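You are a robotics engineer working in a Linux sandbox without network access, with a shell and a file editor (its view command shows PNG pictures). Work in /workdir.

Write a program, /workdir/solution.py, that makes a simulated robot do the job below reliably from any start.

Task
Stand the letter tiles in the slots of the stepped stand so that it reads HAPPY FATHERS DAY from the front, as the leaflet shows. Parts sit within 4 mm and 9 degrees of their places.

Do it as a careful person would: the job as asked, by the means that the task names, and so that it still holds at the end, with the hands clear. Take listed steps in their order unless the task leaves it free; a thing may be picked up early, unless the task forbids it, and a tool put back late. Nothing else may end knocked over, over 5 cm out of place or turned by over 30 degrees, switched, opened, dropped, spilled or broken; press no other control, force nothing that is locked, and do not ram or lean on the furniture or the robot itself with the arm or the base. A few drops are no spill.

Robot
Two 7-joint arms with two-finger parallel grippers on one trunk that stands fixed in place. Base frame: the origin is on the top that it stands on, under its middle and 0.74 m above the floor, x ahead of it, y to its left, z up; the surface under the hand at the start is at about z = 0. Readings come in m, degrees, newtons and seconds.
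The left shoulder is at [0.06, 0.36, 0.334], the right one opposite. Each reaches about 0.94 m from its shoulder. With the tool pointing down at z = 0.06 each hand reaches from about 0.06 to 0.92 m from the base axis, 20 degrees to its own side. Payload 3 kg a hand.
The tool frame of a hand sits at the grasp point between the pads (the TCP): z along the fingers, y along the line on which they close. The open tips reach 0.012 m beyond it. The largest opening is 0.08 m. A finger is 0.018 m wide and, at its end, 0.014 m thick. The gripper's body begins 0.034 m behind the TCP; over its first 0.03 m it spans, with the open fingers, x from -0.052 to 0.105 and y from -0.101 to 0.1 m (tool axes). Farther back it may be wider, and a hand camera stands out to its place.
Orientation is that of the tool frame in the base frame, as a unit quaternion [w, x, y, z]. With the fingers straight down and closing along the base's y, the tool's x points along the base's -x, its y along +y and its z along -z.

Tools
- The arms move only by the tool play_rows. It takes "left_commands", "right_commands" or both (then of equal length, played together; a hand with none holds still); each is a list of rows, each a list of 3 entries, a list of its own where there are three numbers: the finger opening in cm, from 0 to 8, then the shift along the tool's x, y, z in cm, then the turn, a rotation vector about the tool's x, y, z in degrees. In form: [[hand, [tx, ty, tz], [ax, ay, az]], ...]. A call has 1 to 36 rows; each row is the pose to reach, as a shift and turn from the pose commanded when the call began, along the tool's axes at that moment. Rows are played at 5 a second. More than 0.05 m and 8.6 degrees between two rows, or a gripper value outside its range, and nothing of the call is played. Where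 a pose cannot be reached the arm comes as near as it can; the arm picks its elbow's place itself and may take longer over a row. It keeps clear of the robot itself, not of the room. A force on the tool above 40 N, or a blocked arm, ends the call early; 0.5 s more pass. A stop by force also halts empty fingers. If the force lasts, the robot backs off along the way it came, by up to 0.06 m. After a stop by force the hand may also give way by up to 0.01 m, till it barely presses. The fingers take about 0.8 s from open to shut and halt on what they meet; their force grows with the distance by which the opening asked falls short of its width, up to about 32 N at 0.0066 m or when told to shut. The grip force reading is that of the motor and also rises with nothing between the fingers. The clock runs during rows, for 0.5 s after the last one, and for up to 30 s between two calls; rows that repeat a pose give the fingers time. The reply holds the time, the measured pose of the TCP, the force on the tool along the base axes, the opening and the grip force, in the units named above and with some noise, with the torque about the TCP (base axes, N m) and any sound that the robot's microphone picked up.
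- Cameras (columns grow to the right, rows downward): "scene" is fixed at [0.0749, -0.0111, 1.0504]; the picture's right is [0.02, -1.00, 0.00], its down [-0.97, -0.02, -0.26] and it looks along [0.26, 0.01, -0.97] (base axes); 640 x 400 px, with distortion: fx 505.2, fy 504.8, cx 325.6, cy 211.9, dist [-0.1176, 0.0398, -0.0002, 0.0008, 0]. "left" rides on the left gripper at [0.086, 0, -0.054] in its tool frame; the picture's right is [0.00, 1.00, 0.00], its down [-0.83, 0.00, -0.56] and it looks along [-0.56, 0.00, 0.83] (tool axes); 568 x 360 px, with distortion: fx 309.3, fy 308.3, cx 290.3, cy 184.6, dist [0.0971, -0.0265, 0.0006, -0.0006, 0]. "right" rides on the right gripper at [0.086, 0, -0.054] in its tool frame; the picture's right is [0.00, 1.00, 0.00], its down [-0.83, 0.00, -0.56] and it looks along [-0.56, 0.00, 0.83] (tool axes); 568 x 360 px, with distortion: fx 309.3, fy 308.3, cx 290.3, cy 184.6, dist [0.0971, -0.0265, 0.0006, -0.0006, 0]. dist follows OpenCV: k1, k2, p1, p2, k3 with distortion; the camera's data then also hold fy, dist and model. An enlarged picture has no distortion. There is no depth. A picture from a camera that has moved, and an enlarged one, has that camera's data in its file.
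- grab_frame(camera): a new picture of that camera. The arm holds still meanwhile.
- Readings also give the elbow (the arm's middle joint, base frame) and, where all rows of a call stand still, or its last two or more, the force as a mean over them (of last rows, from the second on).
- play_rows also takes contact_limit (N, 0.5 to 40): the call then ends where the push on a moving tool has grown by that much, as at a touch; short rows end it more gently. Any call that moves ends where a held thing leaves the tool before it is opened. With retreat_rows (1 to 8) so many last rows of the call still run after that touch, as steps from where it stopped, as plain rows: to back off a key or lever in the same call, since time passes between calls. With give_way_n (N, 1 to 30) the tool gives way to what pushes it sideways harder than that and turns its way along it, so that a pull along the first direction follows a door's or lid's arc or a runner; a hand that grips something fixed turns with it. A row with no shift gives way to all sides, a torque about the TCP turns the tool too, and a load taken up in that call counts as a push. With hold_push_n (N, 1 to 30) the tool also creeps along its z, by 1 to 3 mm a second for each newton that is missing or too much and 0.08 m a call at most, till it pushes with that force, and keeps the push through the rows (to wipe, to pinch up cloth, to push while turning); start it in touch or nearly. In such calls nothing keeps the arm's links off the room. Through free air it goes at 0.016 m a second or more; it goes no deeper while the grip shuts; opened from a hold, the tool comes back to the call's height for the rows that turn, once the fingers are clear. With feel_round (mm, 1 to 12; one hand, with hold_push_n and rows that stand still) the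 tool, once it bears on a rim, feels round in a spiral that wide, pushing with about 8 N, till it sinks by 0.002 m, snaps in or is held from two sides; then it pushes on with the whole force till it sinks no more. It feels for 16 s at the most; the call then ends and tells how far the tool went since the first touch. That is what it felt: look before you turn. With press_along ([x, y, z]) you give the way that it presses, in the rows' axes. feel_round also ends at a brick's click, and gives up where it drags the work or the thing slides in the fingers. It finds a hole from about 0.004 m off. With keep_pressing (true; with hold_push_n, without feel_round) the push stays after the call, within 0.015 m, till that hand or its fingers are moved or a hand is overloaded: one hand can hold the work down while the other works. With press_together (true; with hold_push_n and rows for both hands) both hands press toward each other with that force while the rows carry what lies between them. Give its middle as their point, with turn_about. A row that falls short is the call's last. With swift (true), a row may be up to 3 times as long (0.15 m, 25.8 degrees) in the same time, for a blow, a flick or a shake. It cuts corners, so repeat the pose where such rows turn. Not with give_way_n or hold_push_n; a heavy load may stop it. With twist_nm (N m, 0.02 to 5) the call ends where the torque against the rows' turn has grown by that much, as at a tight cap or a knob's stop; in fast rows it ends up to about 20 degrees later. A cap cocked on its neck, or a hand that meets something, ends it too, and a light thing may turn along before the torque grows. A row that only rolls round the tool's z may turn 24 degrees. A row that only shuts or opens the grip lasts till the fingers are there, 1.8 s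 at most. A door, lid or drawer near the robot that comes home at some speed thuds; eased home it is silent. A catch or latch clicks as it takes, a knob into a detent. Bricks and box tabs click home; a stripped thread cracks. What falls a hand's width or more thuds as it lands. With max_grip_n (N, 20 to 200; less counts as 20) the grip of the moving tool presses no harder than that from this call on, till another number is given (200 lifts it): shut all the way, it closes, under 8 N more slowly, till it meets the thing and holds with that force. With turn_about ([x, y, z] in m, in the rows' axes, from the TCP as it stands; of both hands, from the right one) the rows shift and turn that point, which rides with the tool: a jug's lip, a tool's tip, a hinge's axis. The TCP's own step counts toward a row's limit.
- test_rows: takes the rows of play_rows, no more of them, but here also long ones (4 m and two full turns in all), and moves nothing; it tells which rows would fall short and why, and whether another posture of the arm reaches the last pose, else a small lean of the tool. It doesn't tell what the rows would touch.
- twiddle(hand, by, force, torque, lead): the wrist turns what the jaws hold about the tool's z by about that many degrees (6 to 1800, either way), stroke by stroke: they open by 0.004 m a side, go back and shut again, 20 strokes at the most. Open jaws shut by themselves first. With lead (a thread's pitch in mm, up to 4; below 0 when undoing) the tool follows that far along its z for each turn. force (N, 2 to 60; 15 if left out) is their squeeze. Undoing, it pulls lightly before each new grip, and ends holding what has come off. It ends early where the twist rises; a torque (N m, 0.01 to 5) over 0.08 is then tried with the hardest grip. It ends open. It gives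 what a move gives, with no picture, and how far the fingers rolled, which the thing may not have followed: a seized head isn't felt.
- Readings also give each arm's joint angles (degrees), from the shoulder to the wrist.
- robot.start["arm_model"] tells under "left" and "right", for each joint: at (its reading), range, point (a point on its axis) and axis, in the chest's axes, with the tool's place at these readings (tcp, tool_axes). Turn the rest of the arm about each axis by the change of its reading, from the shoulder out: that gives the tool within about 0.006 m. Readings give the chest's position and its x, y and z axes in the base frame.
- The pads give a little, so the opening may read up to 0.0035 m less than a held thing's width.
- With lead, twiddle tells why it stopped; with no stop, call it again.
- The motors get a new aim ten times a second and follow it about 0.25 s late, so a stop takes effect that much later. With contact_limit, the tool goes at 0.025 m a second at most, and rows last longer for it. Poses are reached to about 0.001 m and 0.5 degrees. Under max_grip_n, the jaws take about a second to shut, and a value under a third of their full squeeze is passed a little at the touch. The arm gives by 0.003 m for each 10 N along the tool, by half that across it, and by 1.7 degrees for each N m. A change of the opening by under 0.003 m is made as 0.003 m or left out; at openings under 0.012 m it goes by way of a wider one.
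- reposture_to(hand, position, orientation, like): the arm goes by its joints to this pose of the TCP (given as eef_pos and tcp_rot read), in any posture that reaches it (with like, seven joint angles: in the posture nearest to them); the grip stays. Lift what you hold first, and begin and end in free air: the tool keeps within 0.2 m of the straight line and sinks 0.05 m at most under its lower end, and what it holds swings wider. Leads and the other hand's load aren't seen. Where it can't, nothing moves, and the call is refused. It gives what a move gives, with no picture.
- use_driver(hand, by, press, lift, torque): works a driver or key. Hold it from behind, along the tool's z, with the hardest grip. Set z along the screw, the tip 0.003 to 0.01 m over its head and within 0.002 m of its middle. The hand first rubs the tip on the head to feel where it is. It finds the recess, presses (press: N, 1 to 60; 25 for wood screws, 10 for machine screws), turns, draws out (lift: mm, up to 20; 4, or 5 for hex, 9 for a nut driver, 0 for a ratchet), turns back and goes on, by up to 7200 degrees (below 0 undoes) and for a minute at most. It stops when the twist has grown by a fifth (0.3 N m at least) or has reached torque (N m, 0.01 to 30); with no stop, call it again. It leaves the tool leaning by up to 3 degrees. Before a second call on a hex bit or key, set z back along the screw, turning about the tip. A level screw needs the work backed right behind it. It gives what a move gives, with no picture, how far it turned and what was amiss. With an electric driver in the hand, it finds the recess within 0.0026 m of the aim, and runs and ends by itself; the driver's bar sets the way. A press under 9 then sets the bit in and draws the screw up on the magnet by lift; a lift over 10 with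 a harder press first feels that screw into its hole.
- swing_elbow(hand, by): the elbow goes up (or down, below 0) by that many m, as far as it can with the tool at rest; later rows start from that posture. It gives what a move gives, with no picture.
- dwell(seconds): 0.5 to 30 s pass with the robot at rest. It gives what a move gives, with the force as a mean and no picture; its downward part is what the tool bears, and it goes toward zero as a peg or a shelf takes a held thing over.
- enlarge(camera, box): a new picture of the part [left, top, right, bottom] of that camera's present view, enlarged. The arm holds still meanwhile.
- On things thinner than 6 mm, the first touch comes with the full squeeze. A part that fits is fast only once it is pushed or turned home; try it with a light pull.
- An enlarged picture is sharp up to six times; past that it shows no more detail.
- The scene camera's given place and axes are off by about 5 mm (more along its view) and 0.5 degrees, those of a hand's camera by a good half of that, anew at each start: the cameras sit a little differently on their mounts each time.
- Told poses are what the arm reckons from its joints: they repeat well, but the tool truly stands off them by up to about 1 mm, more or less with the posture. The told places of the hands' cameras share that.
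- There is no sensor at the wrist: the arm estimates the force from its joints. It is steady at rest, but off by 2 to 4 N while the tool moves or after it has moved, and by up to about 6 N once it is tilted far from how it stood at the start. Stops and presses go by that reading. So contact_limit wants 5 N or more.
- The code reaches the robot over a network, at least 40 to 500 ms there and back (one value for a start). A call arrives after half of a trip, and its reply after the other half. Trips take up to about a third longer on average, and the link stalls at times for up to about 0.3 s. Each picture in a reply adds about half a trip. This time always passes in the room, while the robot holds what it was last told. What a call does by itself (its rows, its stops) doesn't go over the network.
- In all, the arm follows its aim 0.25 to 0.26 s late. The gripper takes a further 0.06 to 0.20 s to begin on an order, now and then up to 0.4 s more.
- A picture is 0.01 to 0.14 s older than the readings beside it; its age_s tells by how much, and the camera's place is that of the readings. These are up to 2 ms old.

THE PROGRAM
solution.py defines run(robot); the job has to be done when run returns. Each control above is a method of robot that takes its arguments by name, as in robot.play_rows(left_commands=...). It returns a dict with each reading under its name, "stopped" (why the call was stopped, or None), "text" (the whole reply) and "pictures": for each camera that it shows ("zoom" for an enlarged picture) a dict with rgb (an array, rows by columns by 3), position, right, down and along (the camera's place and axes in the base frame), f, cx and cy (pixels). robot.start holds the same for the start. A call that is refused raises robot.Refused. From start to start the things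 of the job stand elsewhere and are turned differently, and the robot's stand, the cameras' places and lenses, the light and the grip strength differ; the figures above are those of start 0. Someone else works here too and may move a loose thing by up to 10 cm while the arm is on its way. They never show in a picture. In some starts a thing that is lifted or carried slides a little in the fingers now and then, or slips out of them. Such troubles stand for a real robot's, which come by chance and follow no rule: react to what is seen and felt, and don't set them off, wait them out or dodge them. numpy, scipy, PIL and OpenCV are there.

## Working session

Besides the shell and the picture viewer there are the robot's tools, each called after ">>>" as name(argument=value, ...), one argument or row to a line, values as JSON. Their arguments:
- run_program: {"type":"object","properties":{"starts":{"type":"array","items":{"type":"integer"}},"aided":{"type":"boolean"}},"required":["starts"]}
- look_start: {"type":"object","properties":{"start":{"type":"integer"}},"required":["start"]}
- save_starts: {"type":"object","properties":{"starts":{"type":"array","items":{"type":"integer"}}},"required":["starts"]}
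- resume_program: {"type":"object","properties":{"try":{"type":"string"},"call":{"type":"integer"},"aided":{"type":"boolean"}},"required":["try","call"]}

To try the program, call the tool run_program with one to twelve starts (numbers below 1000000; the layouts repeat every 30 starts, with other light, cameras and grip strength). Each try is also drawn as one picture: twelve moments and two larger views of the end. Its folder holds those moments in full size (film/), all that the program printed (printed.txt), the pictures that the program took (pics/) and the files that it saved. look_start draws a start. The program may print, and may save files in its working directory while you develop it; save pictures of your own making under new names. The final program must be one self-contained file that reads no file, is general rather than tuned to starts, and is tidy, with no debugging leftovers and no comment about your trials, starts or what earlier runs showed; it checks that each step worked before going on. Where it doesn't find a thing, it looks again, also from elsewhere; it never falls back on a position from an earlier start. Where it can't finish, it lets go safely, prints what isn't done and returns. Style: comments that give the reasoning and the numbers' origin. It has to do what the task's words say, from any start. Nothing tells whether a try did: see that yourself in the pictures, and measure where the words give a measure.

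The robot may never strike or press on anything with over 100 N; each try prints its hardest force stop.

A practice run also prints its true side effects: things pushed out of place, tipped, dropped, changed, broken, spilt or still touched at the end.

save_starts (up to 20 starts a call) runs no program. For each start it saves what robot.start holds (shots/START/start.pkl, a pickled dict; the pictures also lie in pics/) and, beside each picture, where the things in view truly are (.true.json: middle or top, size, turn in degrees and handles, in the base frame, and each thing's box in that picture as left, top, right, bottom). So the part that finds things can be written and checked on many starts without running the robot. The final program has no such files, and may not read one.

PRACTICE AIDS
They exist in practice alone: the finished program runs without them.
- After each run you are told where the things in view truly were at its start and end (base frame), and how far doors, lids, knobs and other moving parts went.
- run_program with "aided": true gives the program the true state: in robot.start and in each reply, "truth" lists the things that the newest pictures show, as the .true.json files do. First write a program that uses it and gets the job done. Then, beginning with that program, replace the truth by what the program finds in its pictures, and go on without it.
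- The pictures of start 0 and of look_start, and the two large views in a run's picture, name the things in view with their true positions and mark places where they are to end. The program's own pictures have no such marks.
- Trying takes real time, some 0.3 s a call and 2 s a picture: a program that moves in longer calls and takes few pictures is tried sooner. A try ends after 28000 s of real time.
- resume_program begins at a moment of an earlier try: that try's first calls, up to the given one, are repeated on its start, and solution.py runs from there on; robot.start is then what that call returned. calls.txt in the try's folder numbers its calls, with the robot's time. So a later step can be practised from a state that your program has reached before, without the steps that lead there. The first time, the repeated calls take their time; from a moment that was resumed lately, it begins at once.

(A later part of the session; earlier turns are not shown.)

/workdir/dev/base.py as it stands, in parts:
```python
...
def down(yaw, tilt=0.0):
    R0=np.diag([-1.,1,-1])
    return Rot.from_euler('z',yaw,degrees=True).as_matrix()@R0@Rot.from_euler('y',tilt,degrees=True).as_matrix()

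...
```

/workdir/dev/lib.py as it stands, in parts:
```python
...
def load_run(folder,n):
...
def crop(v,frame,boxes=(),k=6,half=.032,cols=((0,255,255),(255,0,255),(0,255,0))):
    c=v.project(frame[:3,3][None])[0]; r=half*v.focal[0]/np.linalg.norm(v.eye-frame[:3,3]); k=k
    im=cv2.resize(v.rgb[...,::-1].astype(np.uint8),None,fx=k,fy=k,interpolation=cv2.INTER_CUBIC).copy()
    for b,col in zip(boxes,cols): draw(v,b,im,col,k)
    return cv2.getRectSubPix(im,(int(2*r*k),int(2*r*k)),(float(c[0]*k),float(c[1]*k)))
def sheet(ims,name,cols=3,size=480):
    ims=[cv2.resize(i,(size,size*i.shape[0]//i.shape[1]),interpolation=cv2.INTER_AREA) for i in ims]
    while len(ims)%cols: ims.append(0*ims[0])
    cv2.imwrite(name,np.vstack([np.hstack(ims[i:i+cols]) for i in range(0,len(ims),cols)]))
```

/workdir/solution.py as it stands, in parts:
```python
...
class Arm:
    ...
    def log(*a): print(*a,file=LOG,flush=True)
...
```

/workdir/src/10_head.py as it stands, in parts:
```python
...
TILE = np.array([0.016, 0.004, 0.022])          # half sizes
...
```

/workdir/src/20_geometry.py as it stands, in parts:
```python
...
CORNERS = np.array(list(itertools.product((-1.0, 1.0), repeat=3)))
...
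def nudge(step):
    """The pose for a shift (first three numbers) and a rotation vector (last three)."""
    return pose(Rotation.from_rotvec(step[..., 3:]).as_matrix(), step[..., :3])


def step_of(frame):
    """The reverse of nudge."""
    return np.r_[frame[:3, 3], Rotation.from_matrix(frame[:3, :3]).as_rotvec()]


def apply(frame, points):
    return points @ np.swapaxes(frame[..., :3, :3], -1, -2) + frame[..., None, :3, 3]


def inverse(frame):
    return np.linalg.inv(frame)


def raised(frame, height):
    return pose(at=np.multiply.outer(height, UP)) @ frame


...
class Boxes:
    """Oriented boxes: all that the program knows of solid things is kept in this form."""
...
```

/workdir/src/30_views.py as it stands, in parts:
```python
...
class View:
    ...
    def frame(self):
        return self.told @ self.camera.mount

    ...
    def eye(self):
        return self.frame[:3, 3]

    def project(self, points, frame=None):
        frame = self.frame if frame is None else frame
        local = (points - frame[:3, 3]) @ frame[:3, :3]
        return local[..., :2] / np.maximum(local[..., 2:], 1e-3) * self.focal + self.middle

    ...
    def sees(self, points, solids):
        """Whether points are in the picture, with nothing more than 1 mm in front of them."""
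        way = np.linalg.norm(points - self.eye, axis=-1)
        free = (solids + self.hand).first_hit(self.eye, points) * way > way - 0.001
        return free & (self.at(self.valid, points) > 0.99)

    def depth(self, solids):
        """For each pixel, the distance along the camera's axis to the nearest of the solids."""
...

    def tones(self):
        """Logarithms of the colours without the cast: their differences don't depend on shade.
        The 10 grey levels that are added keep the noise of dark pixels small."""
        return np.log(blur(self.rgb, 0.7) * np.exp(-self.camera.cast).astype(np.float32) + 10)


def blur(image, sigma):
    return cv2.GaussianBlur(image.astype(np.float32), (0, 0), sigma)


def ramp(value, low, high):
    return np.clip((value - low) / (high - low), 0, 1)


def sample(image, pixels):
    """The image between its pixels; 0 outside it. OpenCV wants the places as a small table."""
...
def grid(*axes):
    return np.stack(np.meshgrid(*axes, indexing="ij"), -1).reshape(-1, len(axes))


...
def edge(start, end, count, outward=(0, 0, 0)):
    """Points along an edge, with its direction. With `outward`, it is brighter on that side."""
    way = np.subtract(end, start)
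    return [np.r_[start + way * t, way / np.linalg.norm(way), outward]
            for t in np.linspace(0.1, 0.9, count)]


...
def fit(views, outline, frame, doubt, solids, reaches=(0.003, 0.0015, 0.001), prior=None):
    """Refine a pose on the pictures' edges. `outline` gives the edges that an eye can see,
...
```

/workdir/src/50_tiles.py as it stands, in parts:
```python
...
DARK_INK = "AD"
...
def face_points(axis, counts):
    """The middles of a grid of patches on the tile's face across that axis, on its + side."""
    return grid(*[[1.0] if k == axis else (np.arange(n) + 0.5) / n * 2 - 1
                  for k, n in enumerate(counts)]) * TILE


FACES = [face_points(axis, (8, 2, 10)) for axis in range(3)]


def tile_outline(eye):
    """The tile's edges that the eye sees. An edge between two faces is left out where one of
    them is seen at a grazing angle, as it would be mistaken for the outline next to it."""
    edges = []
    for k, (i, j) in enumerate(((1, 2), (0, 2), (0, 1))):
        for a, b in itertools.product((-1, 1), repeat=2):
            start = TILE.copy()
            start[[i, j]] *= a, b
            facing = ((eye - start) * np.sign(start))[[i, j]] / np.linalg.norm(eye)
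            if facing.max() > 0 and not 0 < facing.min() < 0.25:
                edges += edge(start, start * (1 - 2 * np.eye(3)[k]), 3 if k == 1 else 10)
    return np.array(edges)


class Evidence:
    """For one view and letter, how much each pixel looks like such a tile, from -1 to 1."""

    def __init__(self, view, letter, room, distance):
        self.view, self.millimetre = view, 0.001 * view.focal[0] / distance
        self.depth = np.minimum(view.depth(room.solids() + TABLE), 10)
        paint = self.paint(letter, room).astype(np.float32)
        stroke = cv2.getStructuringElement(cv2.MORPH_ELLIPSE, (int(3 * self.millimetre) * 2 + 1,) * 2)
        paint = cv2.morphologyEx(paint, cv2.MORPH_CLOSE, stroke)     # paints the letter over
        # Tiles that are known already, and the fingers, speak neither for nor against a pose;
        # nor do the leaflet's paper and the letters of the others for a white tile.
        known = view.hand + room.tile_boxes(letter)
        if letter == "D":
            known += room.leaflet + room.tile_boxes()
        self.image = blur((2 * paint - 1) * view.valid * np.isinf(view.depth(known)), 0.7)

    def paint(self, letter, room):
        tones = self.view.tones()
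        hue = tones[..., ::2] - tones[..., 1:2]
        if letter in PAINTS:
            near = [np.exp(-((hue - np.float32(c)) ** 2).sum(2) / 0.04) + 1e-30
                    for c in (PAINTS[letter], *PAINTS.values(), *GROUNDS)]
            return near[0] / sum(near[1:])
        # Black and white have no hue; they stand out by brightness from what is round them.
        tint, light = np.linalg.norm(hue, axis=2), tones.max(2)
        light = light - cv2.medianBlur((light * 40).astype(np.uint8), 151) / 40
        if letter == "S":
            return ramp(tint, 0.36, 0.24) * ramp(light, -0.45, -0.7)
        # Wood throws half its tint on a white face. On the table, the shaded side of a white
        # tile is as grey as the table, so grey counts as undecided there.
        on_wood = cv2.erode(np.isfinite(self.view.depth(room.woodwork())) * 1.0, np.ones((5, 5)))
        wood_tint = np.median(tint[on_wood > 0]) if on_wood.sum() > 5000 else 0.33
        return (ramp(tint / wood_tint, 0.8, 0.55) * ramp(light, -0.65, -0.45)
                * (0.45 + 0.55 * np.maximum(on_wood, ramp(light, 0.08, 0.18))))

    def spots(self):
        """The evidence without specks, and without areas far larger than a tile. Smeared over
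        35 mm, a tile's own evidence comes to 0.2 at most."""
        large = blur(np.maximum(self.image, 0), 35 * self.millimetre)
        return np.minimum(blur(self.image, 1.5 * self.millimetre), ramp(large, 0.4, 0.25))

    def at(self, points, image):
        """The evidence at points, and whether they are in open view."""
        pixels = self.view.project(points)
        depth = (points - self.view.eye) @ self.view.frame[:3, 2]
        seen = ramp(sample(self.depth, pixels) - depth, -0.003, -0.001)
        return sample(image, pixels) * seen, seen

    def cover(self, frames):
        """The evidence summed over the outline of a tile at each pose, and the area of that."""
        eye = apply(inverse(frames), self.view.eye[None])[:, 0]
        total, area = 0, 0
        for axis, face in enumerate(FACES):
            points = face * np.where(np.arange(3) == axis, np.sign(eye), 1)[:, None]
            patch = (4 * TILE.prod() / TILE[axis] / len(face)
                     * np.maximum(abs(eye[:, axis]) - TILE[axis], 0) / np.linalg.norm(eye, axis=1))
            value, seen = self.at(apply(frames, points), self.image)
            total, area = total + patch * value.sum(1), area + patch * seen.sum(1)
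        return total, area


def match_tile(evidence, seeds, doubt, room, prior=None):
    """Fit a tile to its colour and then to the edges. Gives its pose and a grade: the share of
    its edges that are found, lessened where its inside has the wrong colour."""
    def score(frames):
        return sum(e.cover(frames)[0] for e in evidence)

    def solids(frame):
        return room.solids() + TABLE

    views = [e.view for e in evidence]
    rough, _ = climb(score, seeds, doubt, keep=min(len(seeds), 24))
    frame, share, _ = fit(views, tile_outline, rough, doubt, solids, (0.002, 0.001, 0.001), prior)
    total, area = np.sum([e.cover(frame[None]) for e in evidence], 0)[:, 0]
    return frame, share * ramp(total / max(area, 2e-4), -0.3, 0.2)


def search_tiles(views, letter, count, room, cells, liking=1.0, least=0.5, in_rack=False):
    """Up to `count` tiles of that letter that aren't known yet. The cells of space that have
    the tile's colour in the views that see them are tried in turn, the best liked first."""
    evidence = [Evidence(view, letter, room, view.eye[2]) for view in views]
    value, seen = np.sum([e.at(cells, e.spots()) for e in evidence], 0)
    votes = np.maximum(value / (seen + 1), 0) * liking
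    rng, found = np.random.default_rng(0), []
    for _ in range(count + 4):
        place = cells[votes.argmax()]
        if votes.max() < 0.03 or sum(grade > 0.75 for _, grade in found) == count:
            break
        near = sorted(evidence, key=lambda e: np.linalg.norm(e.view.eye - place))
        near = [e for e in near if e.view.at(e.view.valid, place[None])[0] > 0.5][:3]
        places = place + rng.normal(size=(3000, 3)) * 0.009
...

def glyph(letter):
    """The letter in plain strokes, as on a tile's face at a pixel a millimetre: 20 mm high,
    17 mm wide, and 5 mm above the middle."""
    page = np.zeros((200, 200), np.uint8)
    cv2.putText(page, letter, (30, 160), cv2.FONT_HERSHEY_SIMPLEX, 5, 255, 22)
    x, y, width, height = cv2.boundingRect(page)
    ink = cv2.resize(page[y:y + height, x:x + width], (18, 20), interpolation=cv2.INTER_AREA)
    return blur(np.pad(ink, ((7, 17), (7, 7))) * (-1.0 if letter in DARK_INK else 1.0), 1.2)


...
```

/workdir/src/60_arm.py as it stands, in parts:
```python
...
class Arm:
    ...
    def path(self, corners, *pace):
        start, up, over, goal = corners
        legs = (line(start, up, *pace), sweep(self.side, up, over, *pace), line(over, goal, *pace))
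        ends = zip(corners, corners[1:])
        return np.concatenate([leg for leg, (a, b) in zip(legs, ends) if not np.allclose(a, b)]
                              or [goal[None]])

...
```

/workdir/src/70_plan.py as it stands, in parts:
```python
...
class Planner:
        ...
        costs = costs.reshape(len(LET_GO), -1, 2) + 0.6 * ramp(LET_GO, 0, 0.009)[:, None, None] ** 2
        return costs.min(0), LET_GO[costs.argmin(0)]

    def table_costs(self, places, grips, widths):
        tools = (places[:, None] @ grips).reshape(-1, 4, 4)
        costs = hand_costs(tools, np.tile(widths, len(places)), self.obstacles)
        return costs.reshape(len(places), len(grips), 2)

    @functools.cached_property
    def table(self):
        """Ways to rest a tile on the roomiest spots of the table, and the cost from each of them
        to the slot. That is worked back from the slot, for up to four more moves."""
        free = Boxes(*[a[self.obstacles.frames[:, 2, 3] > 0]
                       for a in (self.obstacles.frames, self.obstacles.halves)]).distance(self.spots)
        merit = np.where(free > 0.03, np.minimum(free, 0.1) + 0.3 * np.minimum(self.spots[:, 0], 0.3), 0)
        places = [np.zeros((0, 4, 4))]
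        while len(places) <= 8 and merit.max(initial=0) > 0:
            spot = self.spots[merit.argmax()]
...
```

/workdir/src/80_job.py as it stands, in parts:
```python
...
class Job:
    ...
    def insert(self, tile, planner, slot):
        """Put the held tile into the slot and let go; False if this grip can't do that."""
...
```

```bash
cd /workdir; cut -c1-200 runs/013_start0/log.txt | grep -v '^ up' | awk '!/ ok$/'
```

```text
up t1.0 [479.8 195.6 400.6] [-6.0, -21.4, 24.2, 128.9, 9.1, 70.9, 13.8] F [-0.1, 1.0, -1.5] None
like [-59.9   0.    0.  130.9   0.   70.4 -61. ]
reposture t3.5 [279.7 740.2 399.7] [-59.1, -21.5, -0.8, 131.2, -0.3, 70.2, -59.8] F [-4.1, 1.8, -0.4] None
clock: 3.5
left_eef_pos: [0.2797, 0.7402, 0.3997]
left_tcp_rot: [0.0, 0.001, 1.0, 0.001]
left_contact_force: [-4.1, 1.8, -0.4]
left_torque: [0.11, -0.3, 0.06]
left_grip_width: 0.0801
left_grip_force: 0.1
left_joint angles: [-59.1, -21.5, -0.8, 131.2, -0.3, 70.2, -59.8]
left_elbow: [0.0392, 0.327, 0.6579]
right_eef_pos: [0.5436, -0.2426, 0.3588]
right_tcp_rot: [0.001, 0.0, 1.0, 0.0]
right_contact_force: [-0.4, -0.3, 0.0]
right_torque: [-0.05, -0.06, 0.06]
right_grip_width: 0.0801
right_grip_force: 0.2
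right_joint angles: [8.8, -9.8, 4.6, 125.7, 0.9, 64.0, 12.9]
right_elbow: [0.086, -0.349, 0.659]
chest position: [-0.0001, 0.0, 0.334]
chest axes: [[1.0, 0.0002, 0.0], [-0.0002, 1.0, 0.0], [0.0,
up t4.3 [ 543.8 -242.7  400.4] [8.7, -11.2, 4.6, 121.0, 0.9, 70.0, 12.9] F [-2.6, 3.9, -1.3] None
like [-59.9   0.    0.  130.9   0.   70.4 -61. ]
reposture t7.2 [ 279.9 -740.2  400. ] [-59.2, -21.4, -0.7, 131.1, -0.2, 70.3, -59.8] F [0.0, 2.4, 0.0] None
like [ 43.2   0.    0.  131.    0.   70.4  43. ]
reposture t10.8 [380.3 -59.2 399.6] [41.7, -21.4, 1.4, 131.1, 0.5, 70.2, 42.8] F [1.7, -0.4, -1.3] None
right 0.25 0.342 0 0 row 5: the arm would meet the other arm; short by 0.062 m and 0.0 degrees; no clear posture reaches 
right 0.25 0.342 180 0 row 12: the arm would meet the other arm; short by 0.009 m and 3.0 degrees; another posture of the a
right 0.25 0.342 0 10 row 5: the arm would meet the other arm; short by 0.035 m and 1.0 degrees; no clear posture reaches 
right 0.25 0.342 0 20 row 5: the arm would meet the other arm; short by 0.012 m and 0.0 degrees; another posture of the ar
right 0.42 0.311 0 30 row 5: the arm is stretched; short by 0.014 m and 1.0 degrees; no clear posture reaches the last pos
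right 0.2 0.342 0 0 row 5: the arm would meet the other arm; short by 0.011 m and 0.0 degrees; no clear posture reaches 
right 0.2 0.342 180 0 row 11: the arm would meet the other arm; short by 0.017 m and 6.0 degrees; no clear posture reaches
right 0.2 0.342 0 10 row 6: the arm would meet the other arm; short by 0.063 m and 1.0 degrees; no clear posture reaches 
right 0.2 0.342 0 20 row 6: the arm would meet the other arm; short by 0.053 m and 2.0 degrees; no clear posture reaches 
right 0.2 0.342 0 30 row 5: the arm would meet the other arm; short by 0.016 m and 1.0 degrees; no clear posture reaches 
over rack t17.9 [334.9 280.4 159.8] [56.2, 39.8, 10.9, 86.1, 2.4, 59.1, 63.7] F [-0.3, -0.1, -1.5] None
over stand t24.3 [365.7 -42.9 189.5] [19.8, -5.0, 26.6, 147.9, 3.7, 36.8, -128.9] F [-1.3, 2.0, -1.7] None
down 6 0.010 t26.4 [365.9 -43.2 175.3] [19.5, -2.8, 26.8, 148.2, 2.1, 34.4, -127.5] F [-1.0, 2.2, -1.4] None
down 6 0.010 t29.0 [365.9 -42.9 175.9] [19.6, -2.9, 26.7, 148.3, 2.2, 34.5, -127.6] F [-0.8, 1.2, -1.1] None
down 6 0.002 t32.6 [365.7 -42.6 175.8] [19.7, -2.9, 26.6, 148.2, 2.2, 34.5, -127.5] F [-1.4, 1.3, 0.0] None
down 8 0.010 t35.1 [365.6 -42.8 176.2] [19.8, -3.0, 26.6, 148.3, 2.2, 34.5, -127.6] F [-1.0, 3.0, -3.2] None
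down 8 0.002 t38.8 [366.2 -42.7 175.7] [19.8, -2.8, 26.5, 148.2, 2.1, 34.5, -127.5] F [-2.1, -0.1, -0.8] None
down 10 0.010 t41.3 [365.9 -42.6 176. ] [19.9, -2.9, 26.4, 148.2, 2.1, 34.5, -127.5] F [-0.2, 1.6, 1.2] None
down 5 0.002 t44.9 [365.7 -43.4 176. ] [20.0, -3.0, 26.3, 148.3, 2.2, 34.5, -127.6] F [-0.5, 1.3, -0.1] None
swing t45.8 [365.8 -43.3 176.2] [20.0, -3.0, 26.3, 148.3, 2.2, 34.5, -127.7] F [-0.5, 1.3, -0.1] None
clock: 45.8
left_eef_pos: [0.2797, 0.7402, 0.3996]
left_tcp_rot: [-0.001, 0.001, 1.0, 0.002]
left_contact_force: [-4.1, 1.7, -0.3]
left_torque: [0.02, -0.2, 0.1]
left_grip_width: 0.0801
left_grip_forc
down 6 0.010 t48.4 [365.7 -43.4 175.6] [20.0, -2.9, 26.3, 148.3, 2.1, 34.5, -127.6] F [-0.9, 1.1, -0.5] None
down 6 0.010 t51.0 [366.  -43.  176.1] [20.1, -2.9, 26.2, 148.2, 2.1, 34.5, -127.6] F [0.7, 1.7, 0.2] None
down 6 0.002 t54.5 [365.6 -43.  176. ] [20.2, -2.9, 26.1, 148.3, 2.1, 34.5, -127.5] F [-1.6, 1.0, 0.2] None
down 8 0.010 t57.1 [365.6 -42.9 176. ] [20.3, -2.9, 26.1, 148.2, 2.1, 34.5, -127.5] F [0.3, 1.8, -0.1] None
down 8 0.002 t60.7 [365.8 -43.1 176.3] [20.3, -3.0, 26.0, 148.3, 2.2, 34.5, -127.6] F [-3.2, 1.2, -0.6] None
down 10 0.010 t63.3 [365.8 -43.1 175.6] [20.4, -2.9, 25.9, 148.3, 2.1, 34.4, -127.5] F [1.1, -0.9, 1.2] None
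down 5 0.002 t66.9 [366.  -43.  175.8] [20.5, -2.9, 25.8, 148.2, 2.1, 34.5, -127.5] F [-0.7, 0.2, -1.2] None
up t68.5 [365.5 -43.3 399.4] [22.9, -22.7, 20.3, 130.8, 8.1, 70.9, -132.9] F [-1.5, 2.1, -1.6] None
like [-59.9   0.    0.  130.9   0.   70.4 -61. ]
reposture t72.3 [ 280.9 -740.   399.7] [-58.6, -21.3, -1.1, 131.0, -0.3, 70.2, -59.8] F [0.8, 3.2, -0.2] None
like [ 43.2   0.    0.  131.    0.   70.4  43. ]
reposture t76.0 [379.9  59.8 399.6] [41.9, -21.3, 1.2, 131.0, 0.3, 70.5, 42.8] F [1.8, 1.5, -2.1] None
left 0.25 -0.218 180 0 row 13: the arm would meet the other arm; short by 0.03 m and 110.0 degrees; another posture of the 
left 0.25 -0.28 180 0 row 13: the arm would meet the robot's body; short by 0.044 m and 158.0 degrees; another posture of 
left 0.25 -0.342 0 0 row 5: the arm would meet the other arm; short by 0.06 m and 0.0 degrees; no clear posture reaches t
left 0.25 -0.342 180 0 row 12: the arm would meet the other arm; short by 0.041 m and 16.0 degrees; another posture of the 
left 0.25 -0.342 0 10 row 5: the arm would meet the other arm; short by 0.035 m and 1.0 degrees; no clear posture reaches 
left 0.25 -0.342 0 20 row 5: the arm would meet the other arm; short by 0.012 m and 0.0 degrees; another posture of the ar
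left 0.335 -0.342 180 0 row 14: the arm would meet the other arm; short by 0.037 m and 133.0 degrees; another posture of the
left 0.42 -0.311 180 0 row 14: joint 7 at its end (1 is at the shoulder); short by 0.027 m and 98.0 degrees; another postur
left 0.42 -0.311 0 30 row 5: the arm is stretched; short by 0.014 m and 1.0 degrees; no clear posture reaches the last pos
left 0.2 -0.342 0 0 row 5: the arm would meet the other arm; short by 0.011 m and 0.0 degrees; no clear posture reaches 
left 0.2 -0.342 180 0 row 10: the arm would meet the other arm; short by 0.011 m and 4.0 degrees; no clear posture reaches
left 0.2 -0.342 0 10 row 6: the arm would meet the other arm; short by 0.063 m and 1.0 degrees; no clear posture reaches 
left 0.2 -0.342 0 20 row 6: the arm would meet the other arm; short by 0.052 m and 2.0 degrees; no clear posture reaches 
left 0.2 -0.342 0 30 row 5: the arm would meet the other arm; short by 0.019 m and 1.0 degrees; no clear posture reaches 
over rack t83.7 [ 335.8 -279.5  160.4] [56.3, 39.6, 10.6, 86.3, 2.7, 59.0, 63.3] F [-1.5, 2.2, -1.3] None
over stand t91.1 [366.1 -43.4 190. ] [12.7, 6.8, 39.9, 135.4, -6.6, 39.5, -130.4] F [-1.8, 2.4, -2.3] None
down 6 0.010 t93.3 [365.6 -43.6 176. ] [13.2, 8.9, 39.2, 135.7, -9.0, 37.8, -128.5] F [-3.3, 0.9, -2.7] None
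down 6 0.010 t95.8 [366.1 -43.5 175.4] [13.2, 9.0, 39.2, 135.6, -9.1, 37.8, -128.5] F [-3.4, 0.5, 0.0] None
down 6 0.002 t99.4 [365.7 -43.4 175.6] [13.2, 9.0, 39.2, 135.6, -9.1, 37.8, -128.5] F [-0.5, 0.9, -0.8] None
down 8 0.010 t102.0 [365.8 -43.4 175.5] [13.2, 9.0, 39.2, 135.6, -9.1, 37.8, -128.5] F [0.0, 1.4, 0.5] None
down 8 0.002 t105.6 [365.9 -43.6 175.8] [13.2, 8.9, 39.3, 135.6, -9.0, 37.8, -128.5] F [-0.5, 0.7, 0.4] None
down 10 0.010 t108.2 [365.5 -43.8 176. ] [13.1, 8.9, 39.3, 135.6, -9.0, 37.8, -128.5] F [-3.6, -0.1, -0.1] None
down 5 0.002 t111.8 [365.9 -43.5 175.8] [13.1, 8.9, 39.3, 135.6, -9.0, 37.8, -128.5] F [-1.6, 1.3, -2.1] None
swing t112.7 [366.  -43.4 176. ] [13.1, 8.9, 39.3, 135.6, -9.0, 37.8, -128.5] F [-1.6, 1.3, -2.1] None
clock: 112.7
left_eef_pos: [0.366, -0.0434, 0.176]
left_tcp_rot: [0.001, 0.998, -0.067, -0.001]
left_contact_force: [-1.6, 1.3, -2.1]
left_torque: [-0.03, -0.03, 0.11]
left_grip_width: 0.0801
left_gri
down 6 0.010 t115.2 [365.8 -43.8 175.3] [13.1, 9.0, 39.3, 135.6, -9.1, 37.7, -128.5] F [-0.2, 1.2, -2.9] None
down 6 0.010 t117.9 [366.1 -43.6 175.6] [13.1, 9.0, 39.3, 135.6, -9.1, 37.8, -128.5] F [-1.7, 1.9, -1.8] None
down 6 0.002 t121.5 [365.7 -42.8 175.7] [13.0, 8.8, 39.4, 135.8, -9.0, 37.7, -128.6] F [-1.1, 1.2, -1.5] None
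down 8 0.010 t124.1 [365.8 -43.6 175.5] [13.1, 9.0, 39.4, 135.6, -9.2, 37.8, -128.4] F [-1.1, 1.3, -1.3] None
down 8 0.002 t127.7 [365.7 -43.5 176.4] [13.0, 8.8, 39.5, 135.6, -9.0, 37.8, -128.5] F [0.0, 1.8, -0.8] None
down 10 0.010 t130.3 [365.6 -43.5 176.1] [13.0, 8.9, 39.5, 135.6, -9.0, 37.8, -128.5] F [0.5, 1.4, -2.0] None
down 5 0.002 t133.9 [365.9 -43.4 176. ] [13.0, 8.9, 39.4, 135.6, -9.1, 37.8, -128.5] F [-1.5, 1.6, -1.6] None
up t135.5 [365.7 -42.7 400.2] [12.4, -12.4, 37.4, 119.4, 8.1, 70.6, -141.3] F [-0.8, 0.8, -1.9] None
like [-59.9   0.    0.  130.9   0.   70.4 -61. ]
reposture t139.0 [281.  739.3 400.7] [-58.0, -21.3, -1.6, 130.8, -0.5, 70.6, -59.3] F [-2.3, 1.3, -3.1] None
```

```bash
cd /workdir
cat > /tmp/a.py <<'E'
import sys,re; sys.path.insert(0,'dev')
from lib import *
F='runs/012_start0'
ims=[];cur=''
for l in open(F+'/log.txt'):
    if 'CHOOSE (' in l: cur=l.split()[4]
    k=re.search(r'tile v(\d+) (\S+)',l)
    if k and float(k.group(2))<.66:
        n=int(k.group(1)); v,r=load_run(F,n); print(cur,l.strip()[:80])
        im=crop(v,v.fit,[Boxes(v.fit,TILE)],k=4,half=.045); im=cv2.resize(im,(360,360)); cv2.putText(im,'%d %s'%(n,k.group(2)),(5,20),0,.7,(0,255,0),2); ims.append(im)
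sheet(ims[:16],'/tmp/o.png',4,360)
E
python3 /tmp/a.py
```

```text
T 770   tile v106 0.62 [ 0.4 -0.1 -5.1] [-0.8  0.4  0.7]
S 1159   tile v178 0.57 [ 0.5  0.5 -3.6] [-3.6 -0.  -0.2]
S 1194   tile v184 0.65 [-0.3  0.5 -1.7] [ 8.7 -0.1 -0.1]
S 1201   tile v186 0.51 [ 0.4  0.3 -2.7] [-6.5  0.2 -0.1]
S 1233   tile v190 0.00 [ 0.1 -0.1 -8.2] [ 1.2 -0.2 -0. ]
S 1233   tile v190 0.00 [ 0.4 -2.1 -3.4] [12.   2.6  0.4]
H 1599   tile v243 0.65 [0.  0.1 0.1] [ 0.3 -0.8  0. ]
D 2020   tile v305 0.56 [-0.7  0.4  2.6] [ 1.9 -0.5 -0.6]
D 2054   tile v312 0.64 [ 0.1 -0.2  0. ] [0.5 0.3 0.5]
D 2070   tile v314 0.09 [-1.1 -0.  -2.4] [0.3 0.4 0.5]
D 2113   tile v320 0.46 [-0.8  5.8  0.1] [-2.  -0.1  0.1]
H 2605   tile v375 0.00 [0. 0. 0.] [ 0. -0.  0.]
D 3050   tile v435 0.43 [ 0.7  0.3 -0.1] [-0.5  0.  -4.2]
```

View /tmp/o.png

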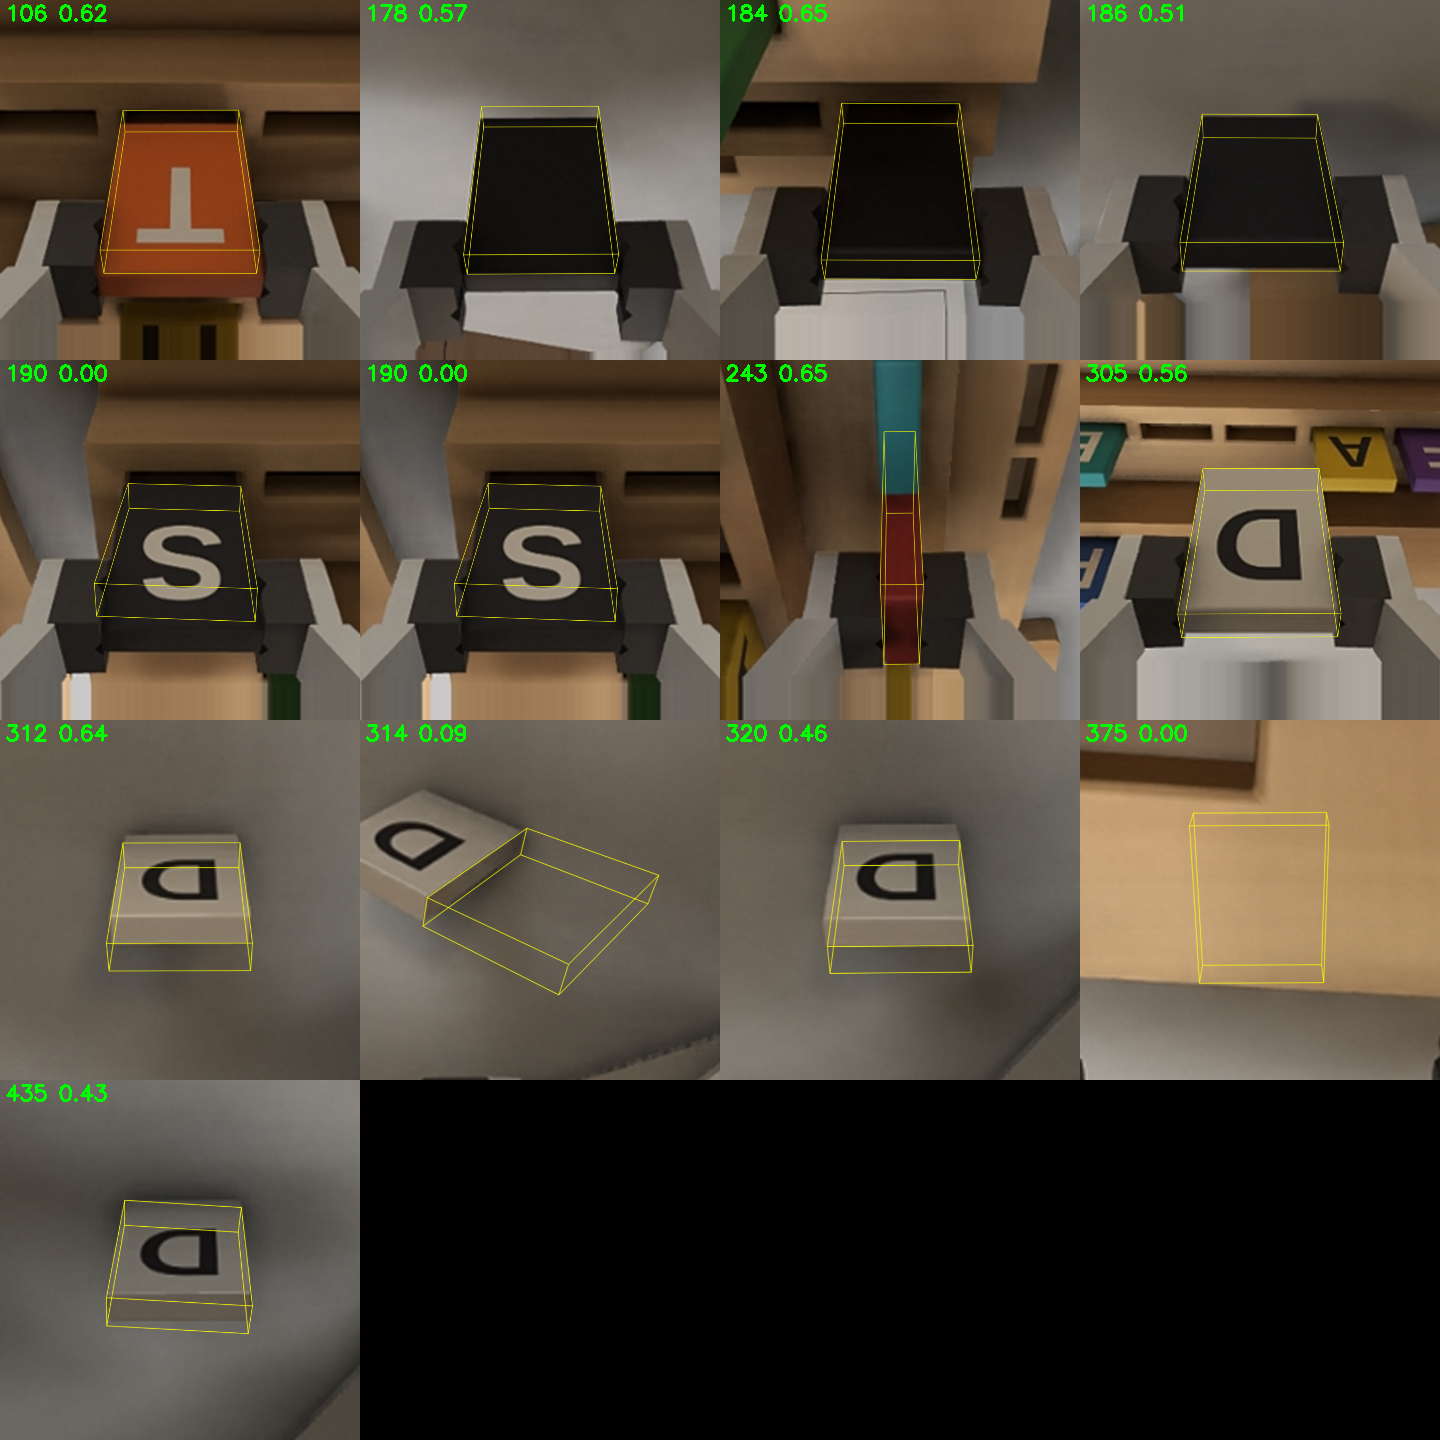

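```bash
cd /workdir; cp -r src /tmp/src_012; python3 - <<'E'
import re
p='src/50_tiles.py'; s=open(p).read()
a=s.index('FACES = [face_points'); b=s.index('class Evidence')
s=s[:a]+'''FACES = [face_points(axis, (8, 2, 10)) for axis in range(3)]
# The tile's edges are rounded, so that they show 0.25 mm inside its box.
TILE_EDGES = np.array([
    point for k in range(3) for corner in CORNERS[CORNERS[:, k] > 0] * (TILE - 0.00025)
    for point in edge(corner, corner * (1 - 2 * np.eye(3)[k]), 3 if k == 1 else 10)])
INK_POINTS = grid(np.arange(0.018, -0.009, -0.002), [-TILE[1]],
                  np.arange(-0.012, 0.013, 0.002))[:, ::-1]


def showing(eyes):
    """Which of the tile's edge points each eye sees. An edge between two faces is left out where
    one of them is seen at a grazing angle, as it would be mistaken for the outline next to it."""
    facing = ((eyes[:, None] - TILE_EDGES[:, :3]) * np.sign(TILE_EDGES[:, :3])
              / np.linalg.norm(eyes, axis=1)[:, None, None])
    facing = facing[:, TILE_EDGES[:, 3:6] == 0].reshape(len(eyes), -1, 2)
    return (facing.max(2) > 0) & ((facing.min(2) < 0) | (facing.min(2) > 0.25))


def tile_outline(eye):
    return TILE_EDGES[showing(eye[None])[0]]


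@functools.cache
def glyph(letter):
    """How bright the letter makes a tile's face at the INK_POINTS. It is drawn in plain strokes
    at a pixel a millimetre: 20 mm high, 18 mm wide, and 5 mm above the face's middle."""
    page = np.zeros((200, 200), np.uint8)
    cv2.putText(page, letter, (30, 160), cv2.FONT_HERSHEY_SIMPLEX, 5, 255, 22)
    x, y, width, height = cv2.boundingRect(page)
    ink = cv2.resize(page[y:y + height, x:x + width], (18, 20), interpolation=cv2.INTER_AREA)
    face = blur(np.pad(ink, ((7, 17), (7, 7))) * (-1.0 if letter in DARK_INK else 1.0), 1.2)
    return sample(face, INK_POINTS[:, ::2] * (1000, -1000) + (15.5, 21.5))


def likeness(light, seen, letter):
    """How well the brightness at the INK_POINTS that are seen shows the letter, as a correlation:
    0.65 or more for the right one, 0.4 at most for one that is upside down."""
    weights = seen / (seen.sum(-1, keepdims=True) + 1e-9)
    light, ink = (a - (a * weights).sum(-1, keepdims=True) for a in (light, glyph(letter)))
    spread = [np.sqrt((a * a * weights).sum(-1)) + 1e-9 for a in (light, ink)]
    # A letter makes the logarithm of the brightness vary by 0.15 or more; shading makes far less.
    return (light * ink * weights).sum(-1) / spread[0] / spread[1] * ramp(spread[0], 0.05, 0.1)


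def read_face(view, frame, letter, solids):
    """The likeness of a tile's front at this pose to the letter; None if the view misses it."""
    points, way = apply(frame, INK_POINTS), view.eye - frame[:3, 3]
    seen, ink = view.sees(points, solids), glyph(letter)
    if -way @ frame[:3, 1] < 0.25 * np.linalg.norm(way) or ink[seen].sum() / ink.sum() < 0.8:
        return None
    return likeness(view.at(view.tones.mean(2), points), seen, letter)


'''+s[b:]
s=s[:s.index('def glyph(letter):\n    """The letter in plain')].rstrip()+'\n'
s=s.replace('''    """For one view and letter, how much each pixel looks like such a tile, from -1 to 1."""''',
'''    """What one view says about where a tile of one letter is. Its image tells for each pixel
    how much it looks like the tile's paint, from -1 to 1."""''')
s=s.replace('''        self.view, self.millimetre = view, 0.001 * view.focal[0] / distance
''','''        self.view, self.letter, self.light = view, letter, view.tones.mean(2)
        self.millimetre = 0.001 * view.focal[0] / distance
''')
s=s.replace('''        self.image = blur((2 * paint - 1) * view.valid * np.isinf(view.depth(known)), 0.7)
''','''        self.image = blur((2 * paint - 1) * view.valid * np.isinf(view.depth(known)), 0.7)
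        self.depth = np.minimum(self.depth, view.depth(view.hand) + 0.003)
''')
s=s.replace('''        return sample(image, pixels) * seen, seen
''','''        return sample(image, pixels), seen
''').replace('''"""The evidence at points, and whether they are in open view."""''','''"""An image's values at points, and whether these are in open view."""''')
s=s.replace('''            total, area = total + patch * value.sum(1), area + patch * seen.sum(1)
        return total, area
''','''            total, area = total + patch * (value * seen).sum(1), area + patch * seen.sum(1)
        return total, area

    def score(self, frames):
        """Paint, edges and letter, each scaled to about 1 for a tile in full view. Paint draws
        a pose in from afar; the others place the black and the white tile on grounds like them."""
        eyes = apply(inverse(frames), self.view.eye[None])[:, 0]
        points = apply(frames, TILE_EDGES[:, :3])
        along = (self.view.project(apply(frames, TILE_EDGES[:, :3] + 0.002 * TILE_EDGES[:, 3:6]))
                 - self.view.project(points)) @ (1, 1j)
        lines, seen = self.at(points, self.view.lines)
        agree = -(lines @ (1, -1j) * along ** 2).real / (abs(along) + 1e-9)
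        edges = (agree * seen * showing(eyes)).sum(1) / (100 * self.millimetre)
        light, seen = self.at(apply(frames, INK_POINTS), self.light)
        facing = ramp(-eyes[:, 1] / np.linalg.norm(eyes, axis=1), 0.1, 0.3)
        letter = likeness(light, seen, self.letter) * seen.mean(1) * facing
        return self.cover(frames)[0] / 0.001 + edges + letter
''')
s=s.replace('''        return sum(e.cover(frames)[0] for e in evidence)''','''        return sum(e.score(frames) for e in evidence)''')
s=s.replace('''Fit a tile to its colour and then to the edges. Gives''','''Fit a tile roughly to the evidence and then finely to the edges. Gives''')
s=s.replace('''    value, seen = np.sum([e.at(cells, e.spots()) for e in evidence], 0)
    votes = np.maximum(value / (seen + 1), 0) * liking''','''    value, seen = np.stack([e.at(cells, e.spots()) for e in evidence], 1)
    votes = np.maximum((value * seen).sum(0) / (seen.sum(0) + 1), 0) * liking''')
s=s.replace('view.tones()','view.tones')
open(p,'w').write(s)
p='src/30_views.py'; s=open(p).read()
s=s.replace('''    def tones(self):''','''    @functools.cached_property
    def tones(self):''')
s=s.replace('''astype(np.float32) + 10)
''','''astype(np.float32) + 10)

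    @functools.cached_property
    def lines(self):
        """The edges in the picture, each as a vector at twice the angle of its normal, so that
        it doesn't matter which side is brighter. All but the faintest get the length 1."""
        slopes = [cv2.Sobel(blur(self.tones, 0.6), -1, *way) / 8 for way in ((1, 0), (0, 1))]
        doubled = ((slopes[0] + 1j * slopes[1]) ** 2).mean(2)
        doubled /= cv2.dilate(abs(doubled), np.ones((5, 5))) + 0.012 ** 2
        return blur(np.dstack([doubled.real, doubled.imag]) * self.valid[..., None], 0.6) * 1.3
''')
open(p,'w').write(s)
p='src/40_room.py'; s=open(p).read(); s=s.replace('view.tones()','view.tones'); open(p,'w').write(s)
E
cat > dev/t_see.py <<'E'
"""re-run the logged single-view tile fits of a run"""
import sys,re; sys.path.insert(0,'/workdir/dev')
from lib import *
F=sys.argv[1]; only=set(map(int,sys.argv[2:])); ims=[]; cur=''; done=set(); t0=time.time(); G=[]
for l in open(F+'/log.txt'):
    if 'CHOOSE (' in l: cur=l.split()[4]
    k=re.search(r'tile v(\d+) (\S+) \[(.*?)\] \[(.*?)\]',l)
    if not k: continue
    n=int(k.group(1))
    if n in done or (only and n not in only): continue
    done.add(n); v,r=load_run(F,n)
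    prior=v.fit@inverse(nudge(np.r_[np.array(k.group(3).split(),float)/1000,np.radians(np.array(k.group(4).split(),float))]))
    t=min([t for t in r.tiles if t.letter==cur],key=lambda t:np.linalg.norm(t.frame[:3,3]-prior[:3,3])*(1 if t.resting else 0.01)); t.resting=False
    held=len(v.d['load'])>0
    if held: prior=v.tool@v.d['load'][0]
    doubt=np.array([.0007,.0007,.003,.04,.04,.02]) if held else np.array([.003,.003,.002,.03,.03,.06])
    ev=Evidence(v,cur,r,np.linalg.norm(v.eye-prior[:3,3]))
    f,g=match_tile([ev],raised(prior,np.repeat((0,-.004,-.008) if held else (0,0,0),2)),doubt,r,prior); G.append(g)
    s=step_of(inverse(prior)@f)
    if only or g<.7 or g<float(k.group(2))-.15:
        print(n,cur,'held' if held else '','was',k.group(2),'now %.2f'%g,(s[:3]*1000).round(1),np.degrees(s[3:]).round(1),'z %.1f'%(f[2,3]*1000))
        im=cv2.resize(crop(v,f,[Boxes(f,TILE)],k=4,half=.045),(360,360)); cv2.putText(im,'%d %.2f'%(n,g),(5,20),0,.7,(0,255,0),2); ims.append(im)
print(len(G),np.percentile(G,[5,25,50]),'%.0fs'%(time.time()-t0))
if ims: sheet(ims[:16],'/tmp/o.png',4,360)
E
python3 dev/t_see.py runs/012_start0 106 178 184 186 190 243 305 312 320 435 60 90 64 95 136 80
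```

```text
60 F  was 1.00 now 1.00 [ 0.7 -0.8  0.5] [ 0.3  0.1 -0.5] z 22.4
64 F  was 0.97 now 0.98 [ 0.8 -1.4 -0.2] [-3.5 -1.4 -1.2] z 60.5
80 T held was 0.74 now 0.96 [ 0.8 -0.3  0.3] [-0.2  1.3  0.6] z 75.5
90 T  was 1.00 now 1.00 [ 0.6 -1.7  0.2] [ 0.2 -0.1  0.1] z 22.2
95 T  was 0.90 now 0.98 [-0.2 -0.8  0.2] [ 0.1 -0.3 -1.3] z 60.9
106 T held was 0.62 now 0.98 [ 0.4 -1.7  1.6] [0.4 0.5 0.8] z 77.0
136 E  was 0.93 now 0.93 [ 0.  -0.3  0.6] [ 1.6 -0.2  0.3] z 61.4
178 S held was 0.57 now 1.00 [0.5 1.6 1.1] [-3.6 -0.  -0. ] z 52.9
184 S held was 0.65 now 0.74 [-0.4  1.   0.8] [-1.9  0.3 -0.6] z 76.0
186 S held was 0.51 now 0.62 [0.3 1.1 1.1] [-0.1  0.1 -0. ] z 54.7
190 S held was 0.00 now 0.00 [ 0.1 -1.2  0.8] [-1.1  0.1  0.1] z 76.8
243 H held was 0.65 now 0.70 [0.4 0.  1.3] [-0.4 -5.3 -0. ] z 77.3
305 D held was 0.56 now 0.98 [-0.7 -1.2  3.3] [ 3.6 -0.5 -0.4] z 149.8
312 D  was 0.64 now 0.64 [ 0.1 -1.6 -1.7] [0.5 0.3 0.5] z 29.2
320 D  was 0.46 now 1.00 [-0.1 -0.3 -0.2] [ 0.3 -0.  -0.1] z 21.8
435 D  was 0.43 now 0.86 [ 0.5 -1.5  0. ] [ 0.5 -0.1  0.1] z 22.0
16 [0.469 0.733 0.968] 3s
```

```bash
cd /workdir; python3 dev/t_see.py runs/012_start0
```

```text
76 F held was 0.81 now 0.65 [-0.1 -1.7  2. ] [-0.   0.3  0.4] z 77.8
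186 S held was 0.51 now 0.62 [0.3 1.1 1.1] [-0.1  0.1 -0. ] z 54.7
190 S held was 0.00 now 0.00 [ 0.1 -1.2  0.8] [-1.1  0.1  0.1] z 76.8
216 A held was 0.97 now 0.77 [1.5 0.2 3.1] [ 0.1 -1.5  0.3] z 150.8
217 A held was 0.93 now 0.73 [ 1.1 -0.4  1.1] [-0.4 -0.2  0.2] z 77.1
277 R held was 0.77 now 0.69 [ 0.6 -0.8  0.2] [-1.6  0.2 -0.3] z 76.0
285 R held was 0.88 now 0.69 [ 0.7 -0.6  0.6] [-0.9  0.1 -0.3] z 76.2
289 R held was 0.83 now 0.62 [ 0.7 -0.2  0.3] [-0.8  0.  -0.4] z 75.7
312 D  was 0.64 now 0.64 [ 0.1 -1.6 -1.7] [0.5 0.3 0.5] z 29.2
313 D held was 0.85 now 0.34 [ 0.1 -1.2 -4.1] [ 0. -0.  0.] z 55.8
314 D  was 0.09 now 0.19 [-8.5 -0.7 -1.9] [ 0.9  1.2 -0.3] z 23.8
340 Y held was 0.79 now 0.68 [-0.2 -1.3  1.2] [0.5 0.4 0.4] z 48.2
375 H  was 0.00 now 0.00 [0. 0. 0.] [ 0. -0.  0.] z 4.0
381 P held was 0.83 now 0.62 [0.7 0.  0.8] [-0.7  0.2  0.1] z 105.2
389 P held was 0.81 now 0.65 [ 0.5 -0.2  1.1] [-1.7  0.7  0.6] z 104.3
403 F held was 0.77 now 0.62 [ 0.3 -0.3 -0.2] [-1.9  0.6  0.3] z 75.1
414 T held was 1.00 now 0.82 [1.3 0.2 0.7] [-0.3 -0.6  0.2] z 76.3
415 T held was 1.00 now 0.85 [ 1.  -0.4  1.1] [-0.5  1.9 -0.4] z 77.0
421 T held was 0.97 now 0.82 [ 1.4 -0.4  0.9] [-0.6  0.2 -0.3] z 75.7
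396 [0.725 0.909 0.971] 78s
```

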